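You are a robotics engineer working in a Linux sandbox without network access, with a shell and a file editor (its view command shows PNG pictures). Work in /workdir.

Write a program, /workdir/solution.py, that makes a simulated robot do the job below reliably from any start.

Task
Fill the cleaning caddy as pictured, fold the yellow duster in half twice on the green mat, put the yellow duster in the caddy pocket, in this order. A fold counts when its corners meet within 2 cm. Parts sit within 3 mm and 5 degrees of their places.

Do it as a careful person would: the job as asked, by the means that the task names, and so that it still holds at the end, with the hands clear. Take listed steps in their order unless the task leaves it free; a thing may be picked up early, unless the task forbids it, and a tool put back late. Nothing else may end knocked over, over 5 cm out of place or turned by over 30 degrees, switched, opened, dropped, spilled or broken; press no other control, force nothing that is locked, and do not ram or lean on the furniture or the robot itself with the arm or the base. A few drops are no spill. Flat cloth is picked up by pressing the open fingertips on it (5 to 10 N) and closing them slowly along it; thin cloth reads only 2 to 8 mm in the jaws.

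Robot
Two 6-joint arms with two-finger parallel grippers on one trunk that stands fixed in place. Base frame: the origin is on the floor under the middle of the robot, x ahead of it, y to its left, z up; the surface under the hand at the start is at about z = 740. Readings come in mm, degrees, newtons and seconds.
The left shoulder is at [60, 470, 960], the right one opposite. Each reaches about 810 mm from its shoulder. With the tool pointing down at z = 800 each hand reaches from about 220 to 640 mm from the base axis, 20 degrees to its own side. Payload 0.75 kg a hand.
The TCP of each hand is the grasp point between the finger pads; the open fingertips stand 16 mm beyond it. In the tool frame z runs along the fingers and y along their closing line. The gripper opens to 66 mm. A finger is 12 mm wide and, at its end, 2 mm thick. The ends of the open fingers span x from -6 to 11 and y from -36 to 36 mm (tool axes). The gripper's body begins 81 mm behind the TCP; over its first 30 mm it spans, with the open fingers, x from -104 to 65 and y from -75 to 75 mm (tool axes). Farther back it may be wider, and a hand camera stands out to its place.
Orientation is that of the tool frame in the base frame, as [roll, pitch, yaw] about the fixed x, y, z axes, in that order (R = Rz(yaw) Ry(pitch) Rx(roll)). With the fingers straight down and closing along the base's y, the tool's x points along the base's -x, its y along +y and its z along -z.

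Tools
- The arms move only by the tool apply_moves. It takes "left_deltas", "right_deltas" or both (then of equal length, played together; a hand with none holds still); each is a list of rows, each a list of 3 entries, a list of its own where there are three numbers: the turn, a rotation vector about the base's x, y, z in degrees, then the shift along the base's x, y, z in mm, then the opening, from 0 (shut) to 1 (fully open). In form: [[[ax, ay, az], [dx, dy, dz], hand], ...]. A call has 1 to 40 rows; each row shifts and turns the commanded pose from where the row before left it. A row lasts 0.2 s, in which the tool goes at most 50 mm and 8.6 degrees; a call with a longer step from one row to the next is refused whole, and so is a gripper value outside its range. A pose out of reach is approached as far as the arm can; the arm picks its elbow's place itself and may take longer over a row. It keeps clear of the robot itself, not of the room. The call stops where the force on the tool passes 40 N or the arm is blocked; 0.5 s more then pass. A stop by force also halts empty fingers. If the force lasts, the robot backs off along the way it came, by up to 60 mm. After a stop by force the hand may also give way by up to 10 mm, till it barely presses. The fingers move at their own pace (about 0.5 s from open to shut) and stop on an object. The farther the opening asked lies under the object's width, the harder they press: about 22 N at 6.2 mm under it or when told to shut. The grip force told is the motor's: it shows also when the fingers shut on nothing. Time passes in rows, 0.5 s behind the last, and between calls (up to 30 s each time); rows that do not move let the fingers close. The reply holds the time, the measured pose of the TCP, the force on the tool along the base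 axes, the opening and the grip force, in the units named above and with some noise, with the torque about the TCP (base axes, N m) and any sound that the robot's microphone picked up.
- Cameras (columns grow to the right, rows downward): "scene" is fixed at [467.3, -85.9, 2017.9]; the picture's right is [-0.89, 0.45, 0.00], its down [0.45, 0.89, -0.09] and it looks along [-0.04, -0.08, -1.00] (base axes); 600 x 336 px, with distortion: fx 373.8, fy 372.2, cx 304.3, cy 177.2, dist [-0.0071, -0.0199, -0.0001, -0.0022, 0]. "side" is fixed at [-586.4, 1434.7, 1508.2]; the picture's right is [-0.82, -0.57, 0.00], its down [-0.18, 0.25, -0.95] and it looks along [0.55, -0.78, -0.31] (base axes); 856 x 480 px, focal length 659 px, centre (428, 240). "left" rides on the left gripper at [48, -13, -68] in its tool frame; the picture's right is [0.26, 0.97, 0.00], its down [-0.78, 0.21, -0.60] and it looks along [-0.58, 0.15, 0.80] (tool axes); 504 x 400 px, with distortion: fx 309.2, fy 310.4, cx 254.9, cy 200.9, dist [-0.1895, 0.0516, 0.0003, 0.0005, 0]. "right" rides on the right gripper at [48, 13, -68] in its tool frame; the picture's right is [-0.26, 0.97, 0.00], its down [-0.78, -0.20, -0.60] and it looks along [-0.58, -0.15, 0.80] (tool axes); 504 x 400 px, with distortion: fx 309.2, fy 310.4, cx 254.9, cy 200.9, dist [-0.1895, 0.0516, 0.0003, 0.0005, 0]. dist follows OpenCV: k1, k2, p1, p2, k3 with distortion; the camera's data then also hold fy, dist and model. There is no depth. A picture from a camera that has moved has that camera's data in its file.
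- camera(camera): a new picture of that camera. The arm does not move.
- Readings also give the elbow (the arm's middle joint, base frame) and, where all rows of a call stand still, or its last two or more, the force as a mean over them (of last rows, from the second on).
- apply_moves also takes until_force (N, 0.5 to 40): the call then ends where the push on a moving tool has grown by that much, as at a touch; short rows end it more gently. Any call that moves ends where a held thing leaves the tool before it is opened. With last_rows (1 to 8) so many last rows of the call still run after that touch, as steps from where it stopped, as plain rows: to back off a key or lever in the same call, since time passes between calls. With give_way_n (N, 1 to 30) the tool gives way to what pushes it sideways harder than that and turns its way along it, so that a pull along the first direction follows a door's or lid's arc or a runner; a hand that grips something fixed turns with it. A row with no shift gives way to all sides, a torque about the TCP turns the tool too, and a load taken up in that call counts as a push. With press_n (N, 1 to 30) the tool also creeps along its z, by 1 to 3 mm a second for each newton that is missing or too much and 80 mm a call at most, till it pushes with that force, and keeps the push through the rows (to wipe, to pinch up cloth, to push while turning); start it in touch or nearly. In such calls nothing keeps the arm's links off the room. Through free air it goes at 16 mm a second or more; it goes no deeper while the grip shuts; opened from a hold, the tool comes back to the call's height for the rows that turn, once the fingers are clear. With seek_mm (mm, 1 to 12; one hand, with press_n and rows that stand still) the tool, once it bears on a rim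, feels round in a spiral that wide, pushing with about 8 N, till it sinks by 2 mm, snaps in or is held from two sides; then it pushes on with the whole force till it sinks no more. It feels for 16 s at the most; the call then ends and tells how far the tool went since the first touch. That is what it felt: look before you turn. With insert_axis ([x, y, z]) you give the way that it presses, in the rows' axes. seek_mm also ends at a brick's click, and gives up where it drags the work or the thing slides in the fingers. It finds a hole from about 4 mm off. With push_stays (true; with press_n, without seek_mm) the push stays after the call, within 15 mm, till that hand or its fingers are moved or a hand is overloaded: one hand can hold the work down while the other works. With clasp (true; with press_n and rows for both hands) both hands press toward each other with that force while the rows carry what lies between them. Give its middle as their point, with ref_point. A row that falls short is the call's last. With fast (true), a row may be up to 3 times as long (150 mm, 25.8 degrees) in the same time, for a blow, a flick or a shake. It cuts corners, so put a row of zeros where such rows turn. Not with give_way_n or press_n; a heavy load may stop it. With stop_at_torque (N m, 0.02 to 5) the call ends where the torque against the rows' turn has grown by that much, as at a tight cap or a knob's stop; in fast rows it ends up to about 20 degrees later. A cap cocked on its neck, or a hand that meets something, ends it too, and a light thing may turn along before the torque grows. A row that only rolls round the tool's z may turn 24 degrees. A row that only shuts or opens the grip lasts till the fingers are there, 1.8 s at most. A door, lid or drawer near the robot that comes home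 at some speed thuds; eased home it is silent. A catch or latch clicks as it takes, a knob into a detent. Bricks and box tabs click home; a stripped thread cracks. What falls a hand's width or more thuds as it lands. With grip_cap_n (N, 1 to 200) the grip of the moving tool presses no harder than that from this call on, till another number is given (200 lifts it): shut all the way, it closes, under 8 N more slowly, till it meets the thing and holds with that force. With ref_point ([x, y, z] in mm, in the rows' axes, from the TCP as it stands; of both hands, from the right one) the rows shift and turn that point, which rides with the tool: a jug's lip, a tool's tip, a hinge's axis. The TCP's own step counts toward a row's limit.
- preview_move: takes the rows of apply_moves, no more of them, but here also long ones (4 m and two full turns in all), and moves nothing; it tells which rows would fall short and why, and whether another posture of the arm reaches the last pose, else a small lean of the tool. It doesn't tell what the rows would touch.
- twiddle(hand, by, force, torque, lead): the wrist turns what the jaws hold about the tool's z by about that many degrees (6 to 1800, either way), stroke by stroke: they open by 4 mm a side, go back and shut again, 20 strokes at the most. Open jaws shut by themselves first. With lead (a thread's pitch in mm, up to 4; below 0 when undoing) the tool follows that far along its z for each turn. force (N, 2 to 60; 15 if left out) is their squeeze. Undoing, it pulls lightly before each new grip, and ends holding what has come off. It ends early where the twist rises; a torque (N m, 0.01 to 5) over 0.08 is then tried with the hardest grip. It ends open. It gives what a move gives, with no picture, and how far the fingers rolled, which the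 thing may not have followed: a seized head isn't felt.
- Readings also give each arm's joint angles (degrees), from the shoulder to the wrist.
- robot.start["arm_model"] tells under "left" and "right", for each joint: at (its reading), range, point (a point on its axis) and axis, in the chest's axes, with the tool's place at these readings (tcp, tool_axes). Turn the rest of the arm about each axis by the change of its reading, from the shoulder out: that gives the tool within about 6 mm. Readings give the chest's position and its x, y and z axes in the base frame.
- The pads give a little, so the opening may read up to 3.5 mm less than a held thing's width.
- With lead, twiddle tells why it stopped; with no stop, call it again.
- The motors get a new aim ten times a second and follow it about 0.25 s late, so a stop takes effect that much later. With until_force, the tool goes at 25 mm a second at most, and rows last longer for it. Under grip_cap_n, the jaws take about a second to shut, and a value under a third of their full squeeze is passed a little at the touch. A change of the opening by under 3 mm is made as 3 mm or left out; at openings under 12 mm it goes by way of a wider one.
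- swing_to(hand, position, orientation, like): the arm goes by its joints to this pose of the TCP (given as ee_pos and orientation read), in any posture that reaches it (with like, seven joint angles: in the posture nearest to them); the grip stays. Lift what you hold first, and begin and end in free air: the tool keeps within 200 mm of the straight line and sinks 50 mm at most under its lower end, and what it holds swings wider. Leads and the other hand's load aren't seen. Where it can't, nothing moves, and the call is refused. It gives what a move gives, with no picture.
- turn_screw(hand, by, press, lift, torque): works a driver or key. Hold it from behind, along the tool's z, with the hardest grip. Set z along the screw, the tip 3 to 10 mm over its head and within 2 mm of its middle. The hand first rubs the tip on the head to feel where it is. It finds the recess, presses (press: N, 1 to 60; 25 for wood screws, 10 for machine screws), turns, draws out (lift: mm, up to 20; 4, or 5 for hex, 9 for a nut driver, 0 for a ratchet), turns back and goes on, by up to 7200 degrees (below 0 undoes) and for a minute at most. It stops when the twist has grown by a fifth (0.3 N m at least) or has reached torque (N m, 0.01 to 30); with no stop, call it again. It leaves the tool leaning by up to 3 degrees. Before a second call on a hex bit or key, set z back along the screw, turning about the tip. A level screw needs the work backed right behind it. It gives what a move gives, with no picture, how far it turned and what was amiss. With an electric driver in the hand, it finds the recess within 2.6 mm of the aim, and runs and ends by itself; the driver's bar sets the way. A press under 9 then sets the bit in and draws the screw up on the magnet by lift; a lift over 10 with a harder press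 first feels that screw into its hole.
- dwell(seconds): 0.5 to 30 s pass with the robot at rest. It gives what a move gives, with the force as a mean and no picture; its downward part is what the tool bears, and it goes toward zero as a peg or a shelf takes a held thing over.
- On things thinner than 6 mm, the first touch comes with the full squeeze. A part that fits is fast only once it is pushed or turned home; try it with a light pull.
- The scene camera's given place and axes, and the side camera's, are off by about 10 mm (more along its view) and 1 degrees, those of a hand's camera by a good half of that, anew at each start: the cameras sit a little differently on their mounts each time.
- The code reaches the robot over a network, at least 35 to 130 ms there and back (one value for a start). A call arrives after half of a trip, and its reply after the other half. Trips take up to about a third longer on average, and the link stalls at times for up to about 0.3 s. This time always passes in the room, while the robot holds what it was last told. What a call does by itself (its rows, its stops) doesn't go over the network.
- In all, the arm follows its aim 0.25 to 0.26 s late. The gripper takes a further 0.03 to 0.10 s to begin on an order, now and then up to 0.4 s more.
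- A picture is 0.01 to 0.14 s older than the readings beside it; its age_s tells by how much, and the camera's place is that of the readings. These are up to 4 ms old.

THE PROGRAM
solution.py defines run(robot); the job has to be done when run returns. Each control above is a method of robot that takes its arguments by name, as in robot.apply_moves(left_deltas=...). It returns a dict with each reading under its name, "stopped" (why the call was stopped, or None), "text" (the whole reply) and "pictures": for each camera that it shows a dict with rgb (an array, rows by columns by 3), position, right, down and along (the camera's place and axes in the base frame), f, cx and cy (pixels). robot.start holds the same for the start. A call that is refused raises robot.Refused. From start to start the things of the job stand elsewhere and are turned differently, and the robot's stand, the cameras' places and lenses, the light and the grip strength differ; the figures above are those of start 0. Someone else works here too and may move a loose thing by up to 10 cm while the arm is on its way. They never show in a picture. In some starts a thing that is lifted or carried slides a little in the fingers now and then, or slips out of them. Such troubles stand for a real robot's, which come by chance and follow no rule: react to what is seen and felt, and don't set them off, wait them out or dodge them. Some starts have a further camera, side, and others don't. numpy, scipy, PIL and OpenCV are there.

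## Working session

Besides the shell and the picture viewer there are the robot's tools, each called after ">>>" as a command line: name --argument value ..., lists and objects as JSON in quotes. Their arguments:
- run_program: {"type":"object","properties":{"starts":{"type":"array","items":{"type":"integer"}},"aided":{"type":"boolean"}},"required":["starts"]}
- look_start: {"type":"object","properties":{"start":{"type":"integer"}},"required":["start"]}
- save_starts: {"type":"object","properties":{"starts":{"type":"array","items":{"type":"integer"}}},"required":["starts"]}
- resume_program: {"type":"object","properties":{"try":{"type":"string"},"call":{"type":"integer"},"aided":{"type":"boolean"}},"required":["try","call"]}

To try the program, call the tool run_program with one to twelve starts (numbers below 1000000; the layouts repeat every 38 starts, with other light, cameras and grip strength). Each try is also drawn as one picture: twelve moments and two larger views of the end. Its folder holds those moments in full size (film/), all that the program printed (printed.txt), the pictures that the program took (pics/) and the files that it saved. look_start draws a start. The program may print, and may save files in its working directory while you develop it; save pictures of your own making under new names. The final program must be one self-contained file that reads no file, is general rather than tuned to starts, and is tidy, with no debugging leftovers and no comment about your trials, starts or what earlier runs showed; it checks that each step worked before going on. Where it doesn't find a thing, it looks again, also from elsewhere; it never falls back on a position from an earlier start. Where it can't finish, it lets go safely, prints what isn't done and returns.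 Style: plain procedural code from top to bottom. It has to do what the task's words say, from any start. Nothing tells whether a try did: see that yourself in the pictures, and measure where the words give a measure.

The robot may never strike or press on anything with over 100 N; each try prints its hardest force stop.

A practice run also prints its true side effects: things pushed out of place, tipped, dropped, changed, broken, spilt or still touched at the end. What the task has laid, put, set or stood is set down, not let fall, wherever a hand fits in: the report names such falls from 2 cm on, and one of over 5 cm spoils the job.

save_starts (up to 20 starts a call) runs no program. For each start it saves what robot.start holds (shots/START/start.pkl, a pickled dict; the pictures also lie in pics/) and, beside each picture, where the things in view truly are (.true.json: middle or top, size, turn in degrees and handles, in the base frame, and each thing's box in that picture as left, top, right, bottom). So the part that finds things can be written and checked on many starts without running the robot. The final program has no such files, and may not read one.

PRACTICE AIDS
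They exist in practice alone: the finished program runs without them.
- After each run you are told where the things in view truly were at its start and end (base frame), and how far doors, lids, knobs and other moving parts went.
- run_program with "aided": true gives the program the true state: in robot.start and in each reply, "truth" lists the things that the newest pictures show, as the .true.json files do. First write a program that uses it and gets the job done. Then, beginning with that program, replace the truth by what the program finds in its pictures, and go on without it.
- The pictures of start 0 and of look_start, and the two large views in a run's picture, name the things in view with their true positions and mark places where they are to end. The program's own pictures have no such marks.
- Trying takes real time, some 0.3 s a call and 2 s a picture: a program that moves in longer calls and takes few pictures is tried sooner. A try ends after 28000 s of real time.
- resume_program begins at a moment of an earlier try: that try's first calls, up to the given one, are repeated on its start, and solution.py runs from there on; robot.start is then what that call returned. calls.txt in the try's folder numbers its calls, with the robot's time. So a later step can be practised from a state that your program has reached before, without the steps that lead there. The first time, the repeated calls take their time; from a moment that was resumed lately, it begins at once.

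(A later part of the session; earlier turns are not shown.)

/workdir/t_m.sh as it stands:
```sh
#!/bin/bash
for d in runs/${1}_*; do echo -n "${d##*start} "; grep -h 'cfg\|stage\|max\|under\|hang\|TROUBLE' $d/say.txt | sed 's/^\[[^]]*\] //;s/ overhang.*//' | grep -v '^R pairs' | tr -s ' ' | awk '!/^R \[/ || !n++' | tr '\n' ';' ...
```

>>> run_program --starts '[168,154,9,170,1028,1026,1057,1032,1020,1013,1029,1030]' --aided true

```text
start 168: the program ran to its end; ended at 170 s after 50 calls; force stops 0; side effects: none; picture: runs/068_start168/film.png
truly, at the start (base frame, mm): cleaning caddy middle [643.0, -500.0, 753.0], turned 93.0 degrees; contact spray can middle [596.0, 102.0, 792.0], turned -62.0 degrees; key polish bottle middle [652.0, 298.0, 788.0], turned 128.0 degrees; swab tube middle [688.0, 204.0, 782.0], turned -22.0 degrees; key brush middle [485.0, 140.0, 786.0], turned -177.0 degrees; head cleaner bottle middle [680.0, 138.0, 775.0], turned 133.0 degrees; fader grease pot middle [395.0, 326.0, 763.0], turned 31.0 degrees; dust blower middle [574.0, 210.0, 794.0], turned -172.0 degrees; cleaning cassette box middle [422.0, 219.0, 773.0], turned -88.0 degrees; screen wipes pack middle [417.0, 117.0, 770.0], turned 65.0 degrees; yellow duster middle [511.0, -136.0, 743.0], its own corners [[354.0, -2.0, 743.0], [376.0, -282.0, 744.0], [659.0, -265.0, 743.0], [637.0, 15.0, 743.0]], 100% lying open; green mat top [510.0, -135.0, 742.0], turned -90.0 degrees; caddy pocket top [716.0, -496.0, 746.0], turned 93.0 degrees; yellow patch plug middle [393.0, 584.0, 745.0], turned -177.0 degrees; yellow patch plug middle [437.0, 584.0, 745.0], turned -176.0 degrees; modular synth middle [540.0, 755.0, 772.0], turned -90.0 degrees
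truly, at the end (base frame, mm): cleaning caddy middle [643.0, -500.0, 753.0], turned 93.0 degrees; contact spray can middle [596.0, 102.0, 792.0], turned -62.0 degrees; key polish bottle middle [652.0, 298.0, 788.0], turned 128.0 degrees; swab tube middle [688.0, 204.0, 782.0], turned -22.0 degrees; key brush middle [485.0, 140.0, 786.0], turned -177.0 degrees; head cleaner bottle middle [680.0, 138.0, 775.0], turned 133.0 degrees; fader grease pot middle [395.0, 326.0, 763.0], turned 31.0 degrees; dust blower middle [574.0, 210.0, 794.0], turned -172.0 degrees; cleaning cassette box middle [422.0, 219.0, 773.0], turned -88.0 degrees; screen wipes pack middle [417.0, 117.0, 770.0], turned 65.0 degrees; yellow duster middle [726.0, -503.0, 756.0], its own corners [[755.0, -430.0, 747.0], [763.0, -418.0, 748.0], [759.0, -418.0, 749.0], [725.0, -436.0, 748.0]], 25% lying open; green mat top [510.0, -135.0, 742.0], turned -90.0 degrees; caddy pocket top [716.0, -496.0, 746.0], turned 93.0 degrees; yellow patch plug middle [393.0, 584.0, 745.0], turned -177.0 degrees; caddy leaflet middle [789.0, -143.0, 873.0], turned -89.0 degrees; yellow patch plug middle [437.0, 584.0, 745.0], turned -176.0 degrees

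start 154: the program ran to its end; ended at 168 s after 51 calls; force stops 0; side effects: none; picture: runs/068_start154/film.png
truly, at the start (base frame, mm): cleaning caddy middle [475.0, -413.0, 753.0], turned 97.0 degrees; contact spray can middle [777.0, 230.0, 792.0], turned 134.0 degrees; key polish bottle middle [531.0, 404.0, 788.0], turned -45.0 degrees; swab tube middle [747.0, 389.0, 782.0], turned 0.0 degrees; key brush middle [536.0, 268.0, 786.0], turned 174.0 degrees; head cleaner bottle middle [594.0, 229.0, 775.0], turned -6.0 degrees; fader grease pot middle [611.0, 324.0, 763.0], turned 71.0 degrees; dust blower middle [357.0, 399.0, 794.0], turned 70.0 degrees; cleaning cassette box middle [460.0, 236.0, 773.0], turned -110.0 degrees; screen wipes pack middle [439.0, 324.0, 770.0], turned 158.0 degrees; yellow duster middle [511.0, -36.0, 743.0], its own corners [[354.0, 98.0, 743.0], [376.0, -182.0, 744.0], [659.0, -165.0, 743.0], [637.0, 115.0, 743.0]], 100% lying open; green mat top [510.0, -35.0, 742.0], turned -90.0 degrees; caddy pocket top [548.0, -404.0, 746.0], turned 97.0 degrees; yellow patch plug middle [393.0, 684.0, 745.0], turned -177.0 degrees; yellow patch plug middle [437.0, 684.0, 745.0], turned -176.0 degrees; yellow patch lead middle [415.0, 587.0, 742.0]
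truly, at the end (base frame, mm): cleaning caddy middle [475.0, -413.0, 753.0], turned 97.0 degrees; contact spray can middle [777.0, 230.0, 792.0], turned 134.0 degrees; key polish bottle middle [531.0, 404.0, 788.0], turned -45.0 degrees; swab tube middle [747.0, 389.0, 782.0], turned 0.0 degrees; key brush middle [536.0, 268.0, 786.0], turned 174.0 degrees; head cleaner bottle middle [594.0, 229.0, 775.0], turned -6.0 degrees; fader grease pot middle [611.0, 324.0, 763.0], turned 71.0 degrees; dust blower middle [357.0, 399.0, 794.0], turned 70.0 degrees; cleaning cassette box middle [460.0, 236.0, 773.0], turned -110.0 degrees; screen wipes pack middle [439.0, 324.0, 770.0], turned 158.0 degrees; yellow duster middle [553.0, -403.0, 753.0], its own corners [[485.0, -348.0, 747.0], [475.0, -352.0, 754.0], [472.0, -349.0, 750.0], [476.0, -353.0, 748.0]], 27% lying open; green mat top [510.0, -35.0, 742.0], turned -90.0 degrees; caddy pocket top [548.0, -404.0, 746.0], turned 97.0 degrees; yellow patch plug middle [393.0, 684.0, 745.0], turned -177.0 degrees; yellow patch lead middle [415.0, 587.0, 742.0]; yellow patch plug middle [437.0, 684.0, 745.0], turned -176.0 degrees

start 9: the program ran to its end; ended at 154 s after 55 calls; force stops 0; side effects: none; picture: runs/068_start9/film.png
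truly, at the start (base frame, mm): cleaning caddy middle [548.0, -442.0, 753.0], turned 100.0 degrees; contact spray can middle [321.0, 179.0, 792.0], turned 97.0 degrees; key polish bottle middle [556.0, 334.0, 788.0], turned 69.0 degrees; swab tube middle [721.0, 346.0, 782.0], turned -73.0 degrees; key brush middle [720.0, 283.0, 786.0], turned -155.0 degrees; head cleaner bottle middle [601.0, 258.0, 775.0], turned 149.0 degrees; fader grease pot middle [306.0, 303.0, 763.0], turned 7.0 degrees; dust blower middle [519.0, 171.0, 794.0], turned -111.0 degrees; cleaning cassette box middle [453.0, 266.0, 773.0], turned -44.0 degrees; screen wipes pack middle [298.0, 122.0, 771.0], turned -138.0 degrees; yellow duster middle [438.0, -76.0, 743.0], its own corners [[281.0, 58.0, 743.0], [303.0, -223.0, 744.0], [587.0, -204.0, 743.0], [564.0, 76.0, 743.0]], 100% lying open; green mat top [460.0, -85.0, 742.0], turned -90.0 degrees; caddy pocket top [621.0, -429.0, 746.0], turned 100.0 degrees; yellow patch plug middle [343.0, 634.0, 745.0], turned -177.0 degrees; yellow patch plug middle [387.0, 634.0, 745.0], turned -176.0 degrees; modular synth middle [490.0, 805.0, 772.0], turned -90.0 degrees
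truly, at the end (base frame, mm): cleaning caddy middle [548.0, -442.0, 753.0], turned 100.0 degrees; contact spray can middle [321.0, 179.0, 792.0], turned 97.0 degrees; key polish bottle middle [556.0, 334.0, 788.0], turned 69.0 degrees; swab tube middle [721.0, 346.0, 782.0], turned -73.0 degrees; key brush middle [720.0, 283.0, 786.0], turned -155.0 degrees; head cleaner bottle middle [601.0, 258.0, 775.0], turned 149.0 degrees; fader grease pot middle [306.0, 303.0, 763.0], turned 7.0 degrees; dust blower middle [519.0, 171.0, 794.0], turned -111.0 degrees; cleaning cassette box middle [453.0, 266.0, 773.0], turned -44.0 degrees; screen wipes pack middle [298.0, 122.0, 771.0], turned -138.0 degrees; yellow duster middle [373.0, -130.0, 749.0], its own corners [[293.0, -76.0, 743.0], [293.0, -89.0, 746.0], [287.0, -89.0, 743.0], [294.0, -101.0, 743.0]], 27% lying open; green mat top [460.0, -85.0, 742.0], turned -90.0 degrees; caddy pocket top [621.0, -429.0, 746.0], turned 100.0 degrees; yellow patch plug middle [343.0, 634.0, 745.0], turned -177.0 degrees; yellow patch plug middle [387.0, 634.0, 745.0], turned -176.0 degrees; yellow patch lead middle [365.0, 537.0, 742.0]
Mishap: the duster's lowest layer was not caught

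start 170: the program ran to its end; ended at 160 s after 53 calls; force stops 0; side effects: none; picture: runs/068_start170/film.png
truly, at the start (base frame, mm): cleaning caddy middle [494.0, -403.0, 754.0], turned -173.0 degrees; contact spray can middle [699.0, 207.0, 792.0], turned -84.0 degrees; key polish bottle middle [694.0, 271.0, 788.0], turned -34.0 degrees; swab tube middle [631.0, 362.0, 782.0], turned -159.0 degrees; key brush middle [514.0, 349.0, 786.0], turned -107.0 degrees; head cleaner bottle middle [459.0, 350.0, 775.0], turned -42.0 degrees; fader grease pot middle [371.0, 222.0, 763.0], turned 136.0 degrees; dust blower middle [486.0, 217.0, 794.0], turned -28.0 degrees; cleaning cassette box middle [312.0, 327.0, 773.0], turned -48.0 degrees; screen wipes pack middle [600.0, 292.0, 770.0], turned 99.0 degrees; yellow duster middle [461.0, -36.0, 743.0], its own corners [[304.0, 98.0, 743.0], [326.0, -182.0, 744.0], [609.0, -165.0, 743.0], [587.0, 115.0, 743.0]], 100% lying open; green mat top [460.0, -35.0, 742.0], turned -90.0 degrees; caddy pocket top [485.0, -330.0, 747.0], turned -173.0 degrees; caddy leaflet middle [745.0, -44.0, 873.0], turned -91.0 degrees; orange patch lead middle [455.0, 512.0, 742.0]; purple patch lead middle [545.0, 512.0, 742.0]
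truly, at the end (base frame, mm): cleaning caddy middle [494.0, -403.0, 754.0], turned -173.0 degrees; contact spray can middle [699.0, 207.0, 792.0], turned -84.0 degrees; key polish bottle middle [694.0, 271.0, 788.0], turned -34.0 degrees; swab tube middle [631.0, 362.0, 782.0], turned -159.0 degrees; key brush middle [514.0, 349.0, 786.0], turned -107.0 degrees; head cleaner bottle middle [459.0, 350.0, 775.0], turned -42.0 degrees; fader grease pot middle [371.0, 222.0, 763.0], turned 136.0 degrees; dust blower middle [486.0, 217.0, 794.0], turned -28.0 degrees; cleaning cassette box middle [312.0, 327.0, 773.0], turned -48.0 degrees; screen wipes pack middle [600.0, 292.0, 770.0], turned 99.0 degrees; yellow duster middle [488.0, -339.0, 756.0], its own corners [[427.0, -280.0, 749.0], [428.0, -272.0, 755.0], [422.0, -267.0, 751.0], [423.0, -279.0, 750.0]], 25% lying open; green mat top [460.0, -35.0, 742.0], turned -90.0 degrees; caddy pocket top [485.0, -330.0, 747.0], turned -173.0 degrees; yellow patch plug middle [343.0, 684.0, 745.0], turned -177.0 degrees; yellow patch lead middle [365.0, 587.0, 742.0]; yellow patch plug middle [387.0, 684.0, 745.0], turned -176.0 degrees

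start 1028: the program ran to its end; ended at 160 s after 49 calls; force stops 0; side effects: none; picture: runs/068_start1028/film.png
truly, at the start (base frame, mm): cleaning caddy middle [475.0, -413.0, 753.0], turned 97.0 degrees; contact spray can middle [777.0, 230.0, 792.0], turned 134.0 degrees; key polish bottle middle [531.0, 404.0, 788.0], turned -45.0 degrees; swab tube middle [747.0, 389.0, 782.0], turned 0.0 degrees; key brush middle [536.0, 268.0, 786.0], turned 174.0 degrees; head cleaner bottle middle [594.0, 229.0, 775.0], turned -6.0 degrees; fader grease pot middle [611.0, 324.0, 763.0], turned 71.0 degrees; dust blower middle [357.0, 399.0, 794.0], turned 70.0 degrees; cleaning cassette box middle [460.0, 236.0, 773.0], turned -110.0 degrees; screen wipes pack middle [439.0, 324.0, 770.0], turned 158.0 degrees; yellow duster middle [511.0, -36.0, 743.0], its own corners [[354.0, 98.0, 743.0], [376.0, -182.0, 744.0], [659.0, -165.0, 743.0], [637.0, 115.0, 743.0]], 100% lying open; green mat top [510.0, -35.0, 742.0], turned -90.0 degrees; caddy pocket top [548.0, -404.0, 746.0], turned 97.0 degrees; orange patch lead middle [505.0, 512.0, 742.0]
truly, at the end (base frame, mm): cleaning caddy middle [475.0, -413.0, 753.0], turned 97.0 degrees; contact spray can middle [777.0, 230.0, 792.0], turned 134.0 degrees; key polish bottle middle [531.0, 404.0, 788.0], turned -45.0 degrees; swab tube middle [747.0, 389.0, 782.0], turned 0.0 degrees; key brush middle [536.0, 268.0, 786.0], turned 174.0 degrees; head cleaner bottle middle [594.0, 229.0, 775.0], turned -6.0 degrees; fader grease pot middle [611.0, 324.0, 763.0], turned 71.0 degrees; dust blower middle [357.0, 399.0, 794.0], turned 70.0 degrees; cleaning cassette box middle [460.0,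 236.0, 773.0], turned -110.0 degrees; screen wipes pack middle [439.0, 324.0, 770.0], turned 158.0 degrees; yellow duster middle [552.0, -404.0, 753.0], its own corners [[487.0, -342.0, 747.0], [483.0, -348.0, 753.0], [478.0, -342.0, 750.0], [480.0, -348.0, 748.0]], 27% lying open; green mat top [510.0, -35.0, 742.0], turned -90.0 degrees; caddy pocket top [548.0, -404.0, 746.0], turned 97.0 degrees; yellow patch plug middle [393.0, 684.0, 745.0], turned -177.0 degrees; yellow patch lead middle [415.0, 587.0, 742.0]; yellow patch plug middle [437.0, 684.0, 745.0], turned -176.0 degrees

start 1026: the program ran to its end; ended at 166 s after 50 calls; force stops 0; side effects: none; picture: runs/068_start1026/film.png
truly, at the start (base frame, mm): cleaning caddy middle [496.0, -529.0, 753.0], turned -92.0 degrees; contact spray can middle [306.0, 272.0, 792.0], turned -56.0 degrees; key polish bottle middle [548.0, 134.0, 788.0], turned 142.0 degrees; swab tube middle [579.0, 216.0, 782.0], turned -48.0 degrees; key brush middle [475.0, 73.0, 786.0], turned -59.0 degrees; head cleaner bottle middle [617.0, 140.0, 775.0], turned -5.0 degrees; fader grease pot middle [309.0, 60.0, 763.0], turned -157.0 degrees; dust blower middle [489.0, 254.0, 794.0], turned -165.0 degrees; cleaning cassette box middle [459.0, 160.0, 773.0], turned -109.0 degrees; screen wipes pack middle [415.0, 66.0, 770.0], turned -98.0 degrees; yellow duster middle [414.0, -217.0, 743.0], its own corners [[252.0, -90.0, 743.0], [285.0, -369.0, 744.0], [567.0, -340.0, 743.0], [534.0, -61.0, 743.0]], 100% lying open; green mat top [410.0, -185.0, 742.0], turned -90.0 degrees; caddy pocket top [423.0, -527.0, 746.0], turned -92.0 degrees; modular synth middle [440.0, 705.0, 772.0], turned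 -90.0 degrees; yellow patch plug middle [337.0, 534.0, 745.0], turned -176.0 degrees; yellow patch plug middle [293.0, 534.0, 745.0], turned -177.0 degrees
truly, at the end (base frame, mm): cleaning caddy middle [496.0, -529.0, 753.0], turned -92.0 degrees; contact spray can middle [306.0, 272.0, 792.0], turned -56.0 degrees; key polish bottle middle [548.0, 134.0, 788.0], turned 142.0 degrees; swab tube middle [579.0, 216.0, 782.0], turned -48.0 degrees; key brush middle [475.0, 73.0, 786.0], turned -59.0 degrees; head cleaner bottle middle [617.0, 140.0, 775.0], turned -5.0 degrees; fader grease pot middle [309.0, 60.0, 763.0], turned -157.0 degrees; dust blower middle [489.0, 254.0, 794.0], turned -165.0 degrees; cleaning cassette box middle [459.0, 160.0, 773.0], turned -109.0 degrees; screen wipes pack middle [425.0, 76.0, 750.0], turned -94.0 degrees; yellow duster middle [350.0, -131.0, 748.0], its own corners [[266.0, -82.0, 745.0], [264.0, -101.0, 746.0], [261.0, -105.0, 743.0], [272.0, -119.0, 747.0]], 27% lying open; green mat top [410.0, -185.0, 742.0], turned -90.0 degrees; caddy pocket top [423.0, -527.0, 746.0], turned -92.0 degrees; yellow patch plug middle [293.0, 534.0, 745.0], turned -177.0 degrees; yellow patch plug middle [337.0, 534.0, 745.0], turned -176.0 degrees; modular synth middle [440.0, 705.0, 772.0], turned -90.0 degrees
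Mishap: the duster's lowest layer was not caught

start 1057: the program ran to its end; ended at 156 s after 52 calls; force stops 1, the hardest at 41 N; side effects: none; picture: runs/068_start1057/film.png
truly, at the start (base frame, mm): cleaning caddy middle [511.0, -458.0, 753.0], turned 96.0 degrees; contact spray can middle [779.0, 224.0, 792.0], turned 89.0 degrees; key polish bottle middle [489.0, 215.0, 788.0], turned 144.0 degrees; swab tube middle [568.0, 187.0, 782.0], turned -85.0 degrees; key brush middle [575.0, 259.0, 786.0], turned -2.0 degrees; head cleaner bottle middle [391.0, 282.0, 775.0], turned 164.0 degrees; fader grease pot middle [303.0, 208.0, 763.0], turned 132.0 degrees; dust blower middle [703.0, 348.0, 794.0], turned -127.0 degrees; cleaning cassette box middle [464.0, 359.0, 773.0], turned -106.0 degrees; screen wipes pack middle [409.0, 194.0, 770.0], turned -88.0 degrees; yellow duster middle [444.0, -20.0, 743.0], its own corners [[287.0, 114.0, 743.0], [309.0, -166.0, 744.0], [592.0, -149.0, 743.0], [570.0, 131.0, 743.0]], 100% lying open; green mat top [460.0, -35.0, 742.0], turned -90.0 degrees; caddy pocket top [584.0, -451.0, 746.0], turned 96.0 degrees; yellow patch plug middle [343.0, 684.0, 745.0], turned -177.0 degrees; yellow patch plug middle [387.0, 684.0, 745.0], turned -176.0 degrees; yellow patch lead middle [365.0, 587.0, 742.0]
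truly, at the end (base frame, mm): cleaning caddy middle [511.0, -458.0, 753.0], turned 96.0 degrees; contact spray can middle [779.0, 224.0, 792.0], turned 89.0 degrees; key polish bottle middle [489.0, 215.0, 788.0], turned 144.0 degrees; swab tube middle [568.0, 187.0, 782.0], turned -85.0 degrees; key brush middle [575.0, 259.0, 786.0], turned -2.0 degrees; head cleaner bottle middle [391.0, 282.0, 775.0], turned 164.0 degrees; fader grease pot middle [303.0, 208.0, 763.0], turned 132.0 degrees; dust blower middle [703.0, 348.0, 794.0], turned -127.0 degrees; cleaning cassette box middle [464.0, 359.0, 773.0], turned -106.0 degrees; screen wipes pack middle [409.0, 194.0, 770.0], turned -88.0 degrees; yellow duster middle [381.0, -129.0, 748.0], its own corners [[297.0, -86.0, 743.0], [294.0, -96.0, 749.0], [290.0, -99.0, 744.0], [296.0, -105.0, 743.0]], 27% lying open; green mat top [460.0, -35.0, 742.0], turned -90.0 degrees; caddy pocket top [584.0, -451.0, 746.0], turned 96.0 degrees; yellow patch plug middle [343.0, 684.0, 745.0], turned -177.0 degrees; yellow patch lead middle [365.0, 587.0, 742.0]; yellow patch plug middle [387.0, 684.0, 745.0], turned -176.0 degrees
Mishap: the duster's lowest layer was not caught

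start 1032: the program ran to its end; ended at 158 s after 54 calls; force stops 0; side effects: none; picture: runs/068_start1032/film.png
truly, at the start (base frame, mm): cleaning caddy middle [464.0, -347.0, 753.0], turned -80.0 degrees; contact spray can middle [631.0, 370.0, 792.0], turned 12.0 degrees; key polish bottle middle [752.0, 305.0, 788.0], turned -61.0 degrees; swab tube middle [378.0, 331.0, 782.0], turned -53.0 degrees; key brush middle [497.0, 314.0, 786.0], turned -1.0 degrees; head cleaner bottle middle [391.0, 260.0, 775.0], turned -114.0 degrees; fader grease pot middle [303.0, 299.0, 763.0], turned 80.0 degrees; dust blower middle [585.0, 443.0, 794.0], turned -179.0 degrees; cleaning cassette box middle [438.0, 412.0, 773.0], turned -73.0 degrees; screen wipes pack middle [563.0, 325.0, 770.0], turned 84.0 degrees; yellow duster middle [449.0, 23.0, 743.0], its own corners [[302.0, 168.0, 743.0], [304.0, -113.0, 744.0], [587.0, -116.0, 743.0], [586.0, 164.0, 743.0]], 100% lying open; green mat top [460.0, 15.0, 742.0], turned -90.0 degrees; caddy pocket top [392.0, -360.0, 746.0], turned -80.0 degrees; orange patch lead middle [455.0, 562.0, 742.0]
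truly, at the end (base frame, mm): cleaning caddy middle [464.0, -347.0, 753.0], turned -80.0 degrees; contact spray can middle [631.0, 370.0, 792.0], turned 12.0 degrees; key polish bottle middle [752.0, 305.0, 788.0], turned -61.0 degrees; swab tube middle [378.0, 331.0, 782.0], turned -53.0 degrees; key brush middle [497.0, 314.0, 786.0], turned -1.0 degrees; head cleaner bottle middle [391.0, 260.0, 775.0], turned -114.0 degrees; fader grease pot middle [303.0, 299.0, 763.0], turned 80.0 degrees; dust blower middle [585.0, 443.0, 794.0], turned -179.0 degrees; cleaning cassette box middle [438.0, 412.0, 773.0], turned -73.0 degrees; screen wipes pack middle [563.0, 325.0, 770.0], turned 84.0 degrees; yellow duster middle [400.0, -354.0, 754.0], its own corners [[328.0, -304.0, 747.0], [317.0, -323.0, 751.0], [315.0, -319.0, 748.0], [318.0, -316.0, 747.0]], 26% lying open; green mat top [460.0, 15.0, 742.0], turned -90.0 degrees; caddy pocket top [392.0, -360.0, 746.0], turned -80.0 degrees; yellow patch lead middle [365.0, 637.0, 742.0]; orange patch lead middle [455.0, 562.0, 742.0]; purple patch lead middle [545.0, 562.0, 742.0]

start 1020: the program ran to its end; ended at 158 s after 51 calls; force stops 0; side effects: none; picture: runs/068_start1020/film.png
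truly, at the start (base frame, mm): cleaning caddy middle [469.0, -414.0, 753.0], turned -69.0 degrees; contact spray can middle [512.0, 405.0, 792.0], turned 49.0 degrees; key polish bottle middle [549.0, 244.0, 788.0], turned -20.0 degrees; swab tube middle [291.0, 359.0, 782.0], turned -171.0 degrees; key brush middle [348.0, 298.0, 786.0], turned 113.0 degrees; head cleaner bottle middle [578.0, 183.0, 775.0], turned -117.0 degrees; fader grease pot middle [471.0, 219.0, 763.0], turned -130.0 degrees; dust blower middle [670.0, 279.0, 794.0], turned -149.0 degrees; cleaning cassette box middle [423.0, 338.0, 773.0], turned -114.0 degrees; screen wipes pack middle [601.0, 388.0, 770.0], turned 96.0 degrees; yellow duster middle [456.0, -16.0, 743.0], its own corners [[287.0, 103.0, 743.0], [336.0, -174.0, 744.0], [616.0, -130.0, 743.0], [567.0, 146.0, 743.0]], 100% lying open; green mat top [460.0, -35.0, 742.0], turned -90.0 degrees; caddy pocket top [401.0, -441.0, 746.0], turned -69.0 degrees; modular synth middle [490.0, 855.0, 772.0], turned -90.0 degrees; yellow patch plug middle [387.0, 684.0, 745.0], turned -176.0 degrees; yellow patch plug middle [343.0, 684.0, 745.0], turned -177.0 degrees
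truly, at the end (base frame, mm): cleaning caddy middle [469.0, -414.0, 753.0], turned -69.0 degrees; contact spray can middle [512.0, 405.0, 792.0], turned 49.0 degrees; key polish bottle middle [549.0, 244.0, 788.0], turned -20.0 degrees; swab tube middle [291.0, 359.0, 782.0], turned -171.0 degrees; key brush middle [348.0, 298.0, 786.0], turned 113.0 degrees; head cleaner bottle middle [578.0, 183.0, 775.0], turned -117.0 degrees; fader grease pot middle [471.0, 219.0, 763.0], turned -130.0 degrees; dust blower middle [670.0, 279.0, 794.0], turned -149.0 degrees; cleaning cassette box middle [423.0, 338.0, 773.0], turned -114.0 degrees; screen wipes pack middle [601.0, 388.0, 770.0], turned 96.0 degrees; yellow duster middle [406.0, -442.0, 753.0], its own corners [[331.0, -398.0, 747.0], [320.0, -405.0, 752.0], [318.0, -402.0, 749.0], [324.0, -405.0, 747.0]], 27% lying open; green mat top [460.0, -35.0, 742.0], turned -90.0 degrees; caddy pocket top [401.0, -441.0, 746.0], turned -69.0 degrees; yellow patch plug middle [343.0, 684.0, 745.0], turned -177.0 degrees; yellow patch lead middle [365.0, 587.0, 742.0]; yellow patch plug middle [387.0, 684.0, 745.0], turned -176.0 degrees

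start 1013: the program ran to its end; ended at 166 s after 56 calls; force stops 0; side effects: none; picture: runs/068_start1013/film.png
truly, at the start (base frame, mm): cleaning caddy middle [457.0, -351.0, 753.0], turned -86.0 degrees; contact spray can middle [427.0, 279.0, 792.0], turned 131.0 degrees; key polish bottle middle [557.0, 435.0, 788.0], turned 116.0 degrees; swab tube middle [473.0, 352.0, 782.0], turned -149.0 degrees; key brush middle [659.0, 313.0, 786.0], turned -10.0 degrees; head cleaner bottle middle [732.0, 371.0, 775.0], turned -66.0 degrees; fader grease pot middle [599.0, 293.0, 763.0], turned -95.0 degrees; dust blower middle [498.0, 279.0, 794.0], turned -48.0 degrees; cleaning cassette box middle [350.0, 383.0, 773.0], turned -75.0 degrees; screen wipes pack middle [316.0, 279.0, 770.0], turned -15.0 degrees; yellow duster middle [448.0, -10.0, 743.0], its own corners [[298.0, 131.0, 743.0], [306.0, -150.0, 744.0], [590.0, -146.0, 743.0], [581.0, 135.0, 743.0]], 100% lying open; green mat top [460.0, 15.0, 742.0], turned -90.0 degrees; caddy pocket top [384.0, -356.0, 746.0], turned -86.0 degrees; orange patch lead middle [455.0, 562.0, 742.0]; purple patch lead middle [545.0, 562.0, 742.0]; caddy leaflet middle [744.0, 15.0, 873.0], turned -90.0 degrees
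truly, at the end (base frame, mm): cleaning caddy middle [457.0, -351.0, 753.0], turned -86.0 degrees; contact spray can middle [427.0, 279.0, 792.0], turned 131.0 degrees; key polish bottle middle [557.0, 435.0, 788.0], turned 116.0 degrees; swab tube middle [473.0, 352.0, 782.0], turned -149.0 degrees; key brush middle [659.0, 313.0, 786.0], turned -10.0 degrees; head cleaner bottle middle [732.0, 371.0, 775.0], turned -66.0 degrees; fader grease pot middle [599.0, 293.0, 763.0], turned -95.0 degrees; dust blower middle [498.0, 279.0, 794.0], turned -48.0 degrees; cleaning cassette box middle [350.0, 383.0, 773.0], turned -75.0 degrees; screen wipes pack middle [316.0, 279.0, 770.0], turned -15.0 degrees; yellow duster middle [382.0, -349.0, 752.0], its own corners [[313.0, -285.0, 747.0], [312.0, -292.0, 753.0], [308.0, -290.0, 750.0], [310.0, -287.0, 749.0]], 27% lying open; green mat top [460.0, 15.0, 742.0], turned -90.0 degrees; caddy pocket top [384.0, -356.0, 746.0], turned -86.0 degrees; yellow patch lead middle [365.0, 637.0, 742.0]; yellow patch plug middle [343.0, 734.0, 745.0], turned -177.0 degrees; yellow patch plug middle [387.0, 734.0, 745.0], turned -176.0 degrees

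start 1029: the program ran to its end; ended at 165 s after 51 calls; force stops 0; side effects: none; picture: runs/068_start1029/film.png
truly, at the start (base frame, mm): cleaning caddy middle [471.0, -455.0, 753.0], turned 103.0 degrees; contact spray can middle [559.0, 207.0, 792.0], turned -19.0 degrees; key polish bottle middle [347.0, 202.0, 788.0], turned 78.0 degrees; swab tube middle [651.0, 319.0, 782.0], turned 174.0 degrees; key brush middle [601.0, 141.0, 786.0], turned 38.0 degrees; head cleaner bottle middle [280.0, 218.0, 775.0], turned 117.0 degrees; fader grease pot middle [336.0, 336.0, 763.0], turned -179.0 degrees; dust blower middle [642.0, 230.0, 794.0], turned -72.0 degrees; cleaning cassette box middle [528.0, 308.0, 773.0], turned -57.0 degrees; screen wipes pack middle [411.0, 190.0, 770.0], turned -113.0 degrees; yellow duster middle [470.0, -66.0, 743.0], its own corners [[320.0, 75.0, 743.0], [328.0, -206.0, 744.0], [612.0, -202.0, 743.0], [603.0, 79.0, 743.0]], 100% lying open; green mat top [460.0, -85.0, 742.0], turned -90.0 degrees; caddy pocket top [543.0, -438.0, 746.0], turned 103.0 degrees; modular synth middle [490.0, 805.0, 772.0], turned -90.0 degrees; yellow patch plug middle [387.0, 634.0, 745.0], turned -176.0 degrees; yellow patch plug middle [343.0, 634.0, 745.0], turned -177.0 degrees
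truly, at the end (base frame, mm): cleaning caddy middle [471.0, -455.0, 753.0], turned 103.0 degrees; contact spray can middle [559.0, 207.0, 792.0], turned -19.0 degrees; key polish bottle middle [347.0, 202.0, 788.0], turned 78.0 degrees; swab tube middle [651.0, 319.0, 782.0], turned 174.0 degrees; key brush middle [601.0, 141.0, 786.0], turned 38.0 degrees; head cleaner bottle middle [280.0, 218.0, 775.0], turned 117.0 degrees; fader grease pot middle [336.0, 336.0, 763.0], turned -179.0 degrees; dust blower middle [642.0, 230.0, 794.0], turned -72.0 degrees; cleaning cassette box middle [528.0, 308.0, 773.0], turned -57.0 degrees; screen wipes pack middle [411.0, 190.0, 770.0], turned -113.0 degrees; yellow duster middle [547.0, -431.0, 752.0], its own corners [[471.0, -379.0, 747.0], [469.0, -388.0, 752.0], [463.0, -387.0, 751.0], [466.0, -381.0, 750.0]], 27% lying open; green mat top [460.0, -85.0, 742.0], turned -90.0 degrees; caddy pocket top [543.0, -438.0, 746.0], turned 103.0 degrees; yellow patch plug middle [343.0, 634.0, 745.0], turned -177.0 degrees; yellow patch plug middle [387.0, 634.0, 745.0], turned -176.0 degrees; yellow patch lead middle [365.0, 537.0, 742.0]

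start 1030: the program ran to its end; ended at 164 s after 49 calls; force stops 0; side effects: none; picture: runs/068_start1030/film.png
truly, at the start (base frame, mm): cleaning caddy middle [506.0, -346.0, 753.0], turned -80.0 degrees; contact spray can middle [547.0, 263.0, 792.0], turned 139.0 degrees; key polish bottle middle [698.0, 427.0, 788.0], turned -55.0 degrees; swab tube middle [631.0, 353.0, 782.0], turned -105.0 degrees; key brush middle [330.0, 244.0, 786.0], turned 56.0 degrees; head cleaner bottle middle [282.0, 333.0, 775.0], turned -39.0 degrees; fader grease pot middle [353.0, 305.0, 763.0], turned 107.0 degrees; dust blower middle [612.0, 463.0, 794.0], turned -40.0 degrees; cleaning cassette box middle [405.0, 398.0, 773.0], turned -111.0 degrees; screen wipes pack middle [467.0, 275.0, 770.0], turned 78.0 degrees; yellow duster middle [481.0, 18.0, 743.0], its own corners [[319.0, 145.0, 743.0], [352.0, -134.0, 744.0], [635.0, -105.0, 743.0], [601.0, 174.0, 743.0]], 100% lying open; green mat top [460.0, 15.0, 742.0], turned -90.0 degrees; caddy pocket top [434.0, -359.0, 746.0], turned -80.0 degrees; yellow patch plug middle [343.0, 734.0, 745.0], turned -177.0 degrees; yellow patch plug middle [387.0, 734.0, 745.0], turned -176.0 degrees; yellow patch lead middle [365.0, 637.0, 742.0]
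truly, at the end (base frame, mm): cleaning caddy middle [506.0, -346.0, 753.0], turned -80.0 degrees; contact spray can middle [547.0, 263.0, 792.0], turned 139.0 degrees; key polish bottle middle [698.0, 427.0, 788.0], turned -55.0 degrees; swab tube middle [631.0, 353.0, 782.0], turned -105.0 degrees; key brush middle [330.0, 244.0, 786.0], turned 56.0 degrees; head cleaner bottle middle [282.0, 333.0, 775.0], turned -39.0 degrees; fader grease pot middle [353.0, 305.0, 763.0], turned 107.0 degrees; dust blower middle [612.0, 463.0, 794.0], turned -40.0 degrees; cleaning cassette box middle [405.0, 398.0, 773.0], turned -111.0 degrees; screen wipes pack middle [467.0, 275.0, 770.0], turned 78.0 degrees; yellow duster middle [440.0, -358.0, 753.0], its own corners [[376.0, -300.0, 747.0], [360.0, -308.0, 751.0], [360.0, -305.0, 749.0], [365.0, -312.0, 747.0]], 26% lying open; green mat top [460.0, 15.0, 742.0], turned -90.0 degrees; caddy pocket top [434.0, -359.0, 746.0], turned -80.0 degrees; yellow patch lead middle [365.0, 637.0, 742.0]; yellow patch plug middle [387.0, 734.0, 745.0], turned -176.0 degrees; orange patch plug middle [433.0, 659.0, 745.0], turned -177.0 degrees
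```

```bash
cd /workdir; ./t_m.sh 068; for s in 9 1026 1057 168; do echo == $s; grep -v -E "^\[[^]]*\] (R |R1|seen|plan|stray|edge)" runs/068_start$s/say.txt | tail -16 | cut -c1-150; done
```

```text
1013 R [ 6 10 3] [-3 -4 -6] z749 max 11;stage g41 F1 lag10;stage g26 F3 lag10;stage g12 F19 lag6;stage g5 F4 lag-2;under 1.00 [60. 74. 68. 66.] 4.9;hang [-9. 13. 8. 0.] 4.9;R3 [3 5 2] [-2 -5 -7] z753 max 9;
1020 R [ 8 10 4] [-1 4 -2] z750 max 11;stage g41 F2 lag9;stage g25 F3 lag7;stage g13 F26 lag6;stage g9 F11 lag-3;under 1.00 [37. 79. 65. 47.] 8.4;hang [-17. 20. 8. -15.] 8.4;R3 [ 9 14 13] [-4 1 -3] z752 max 14;
1026 R [ 7 12 5] [-15 -5 -8] z751 max 17;stage g41 F1 lag10;stage g27 F1 lag4;stage g14 F2 lag2;stage g8 F2 lag-4;under 0.00 [ 3. 95. 85. 86.] 8.4;TROUBLE the duster's lowest layer was not caught;
1028 R [ 7 12 5] [-4 0 -2] z749 max 12;stage g43 F1 lag5;stage g27 F19 lag4;stage g14 F1 lag1;stage g4 F4 lag-2;under 1.00 [60. 84. 72. 69.] 4.3;hang [ 2. 23. 9. 6.] 4.3;R3 [7 9 4] [-5 1 -6] z753 max 9;
1029 R [ 7 11 7] [-3 -5 -7] z750 max 12;stage g41 F2 lag10;stage g26 F8 lag0;stage g14 F25 lag5;stage g6 F3 lag-3;under 1.00 [52. 76. 69. 59.] 6.0;hang [-15. 10. 3. -6.] 5.0;R3 [ 5 10 4] [-1 -6 -8] z752 max 12;
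1030 R [ 6 11 6] [-2 4 0] z749 max 12;stage g44 F14 lag4;stage g26 F21 lag7;stage g12 F18 lag5;stage g8 F3 lag-4;under 0.83 [47. 82. 71. 60.] 7.1;hang [-7. 22. 8. 3.] 3.7;R3 [13 17 17] [-10 -2 -5] z751 max 18;
1032 R [ 6 11 4] [-5 -1 -2] z749 max 11;stage g44 F18 lag9;stage g28 F31 lag14;stage g12 F2 lag12;stage g3 F8 lag-1;under 1.00 [67. 92. 90. 72.] 3.3;hang [-4. 27. 26. 13.] 3.3;R3 [13 17 17] [ -8 -10 -14] z751 max 22;
1057 R [ 6 11 3] [-5 -2 -4] z749 max 12;stage g43 F2 lag7;stage g27 F3 lag14;stage g15 F19 lag4;stage g8 F4 lag-3;under 0.08 [ 1. 83. 60. 58.] 7.8;TROUBLE the duster's lowest layer was not caught;
154 R [ 9 14 7] [-3 -3 -6] z749 max 15;stage g42 F14 lag9;stage g26 F22 lag7;stage g12 F2 lag6;stage g4 F3 lag-4;under 1.00 [ 74. 100. 95. 91.] 4.2;hang [16. 37. 31. 27.] 4.2;R3 [10 13 11] [-3 1 -2] z754 max 13;
168 R [ 7 12 4] [-6 1 -1] z749 max 13;stage g42 F18 lag8;stage g27 F23 lag7;stage g13 F24 lag6;stage g6 F4 lag-4;under 0.93 [ 77. 101. 91. 87.] 3.4;hang [-131. 46. 35. 31.] 3.1;R3 [9 9 7] [-29 9 13] z749 max 42;
170 R [ 6 10 3] [-8 3 -2] z749 max 11;stage g44 F18 lag6;stage g25 F3 lag9;stage g13 F25 lag6;stage g4 F4 lag-3;under 0.73 [73. 83. 74. 77.] 3.7;hang [ 2. 20. 9. 10.] 3.6;R3 [ 4 5 -1] [ 1 13 8] z755 max 14;
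9 R [ 4 10 3] [-7 0 -1] z749 max 11;stage g43 F2 lag6;stage g25 F4 lag9;stage g15 F29 lag7;stage g9 F15 lag1;under 0.02 [ 1. 77. 66. 59.] 8.3;TROUBLE the duster's lowest layer was not caught;
== 9
[14 34s] gaps 4.2 3.5
[30 95s] gaps 3.8 1.9
[43 137s]    anchor right [-0.3  0.4 -0.6 -0.6 -0.6  0.2]
[44 138s] pinch stopped stopped in row 10 (right hand): the held thing left the tool; the comm
[44 138s] stage g43 F2 lag6
[45 140s]    anchor right [-0.4  0.2 -0.2 -1.2 -1.5  1.8]
[46 141s] pinch stopped stopped in row 4 (right hand): the held thing left the tool; the comma
[46 141s] stage g25 F4 lag9
[47 142s] stage g15 F29 lag7
[49 145s] stage g9 F15 lag1
[52 148s] under 0.02 [ 1. 77. 66. 59.] 8.3
[55 154s] TROUBLE the duster's lowest layer was not caught
== 1026
[11 38s] gaps 2.2 2.2
[14 50s] !! MOVED screen wipes pack [415.0, 66.0, 770.0] [425.0, 76.0, 750.0] 90 during apply_moves yellow duster 1
[26 101s] gaps 6.3 5.0
[38 148s]    anchor right [-0.8  0.2 -0.4 -0.7 -1.6  0.6]
[39 150s] pinch stopped stopped in row 10 (right hand): the held thing left the tool; the comm
[39 150s] stage g41 F1 lag10
[40 152s]    anchor right [-0.4  0.   0.  -0.4 -0.7  0.2]
[41 152s] pinch stopped stopped in row 4 (right hand): the held thing left the tool; the comma
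[41 152s] stage g27 F1 lag4
[42 154s]    anchor right [ 0.   0.   0.7 -3.3 -1.2  2.8]
[43 155s] pinch stopped stopped in row 3 (right hand): the held thing left the tool; the comma
[43 155s] stage g14 F2 lag2
[44 157s] stage g8 F2 lag-4
[47 160s] under 0.00 [ 3. 95. 85. 86.] 8.4
[50 166s] TROUBLE the duster's lowest layer was not caught
== 1057
[13 35s] gaps 3.8 3.8
[27 87s]    anchor left [-0.1 -0.6 -0.1  0.3 -0.1 -0.1]
[28 88s]    anchor right [-0.1 -0.8  0.1  0.  -0.2 -0.2]
[29 90s] pinch stopped stopped in row 11 (right hand): the held thing left the tool; the comm
[30 99s] gaps 3.2 4.8
[40 138s]    anchor right [-0.4  0.2 -0.3 -0.8 -1.1  1. ]
[41 140s] pinch stopped stopped in row 10 (right hand): the held thing left the tool; the comm
[41 140s] stage g43 F2 lag7
[42 141s]    anchor right [-0.9  0.5 -0.6 -1.7 -2.3  2.7]
[43 142s] pinch stopped stopped in row 4 (right hand): the force on the tool passed its limit 
[43 142s] stage g27 F3 lag14
[44 144s] stage g15 F19 lag4
[46 146s] stage g8 F4 lag-3
[49 149s] under 0.08 [ 1. 83. 60. 58.] 7.8
[52 156s] TROUBLE the duster's lowest layer was not caught
== 168
[11 33s] gaps 3.6 2.2
[25 94s] gaps 4.8 2.0
[35 135s] stage g42 F18 lag8
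[37 137s] stage g27 F23 lag7
[39 140s] stage g13 F24 lag6
[41 143s] stage g6 F4 lag-4
[44 146s] under 0.93 [ 77. 101.  91.  87.] 3.4
[47 160s] hang [-131.   46.   35.   31.] 3.1
[50 170s] R3 [9 9 7] [-29   9  13] z749 max 42
```

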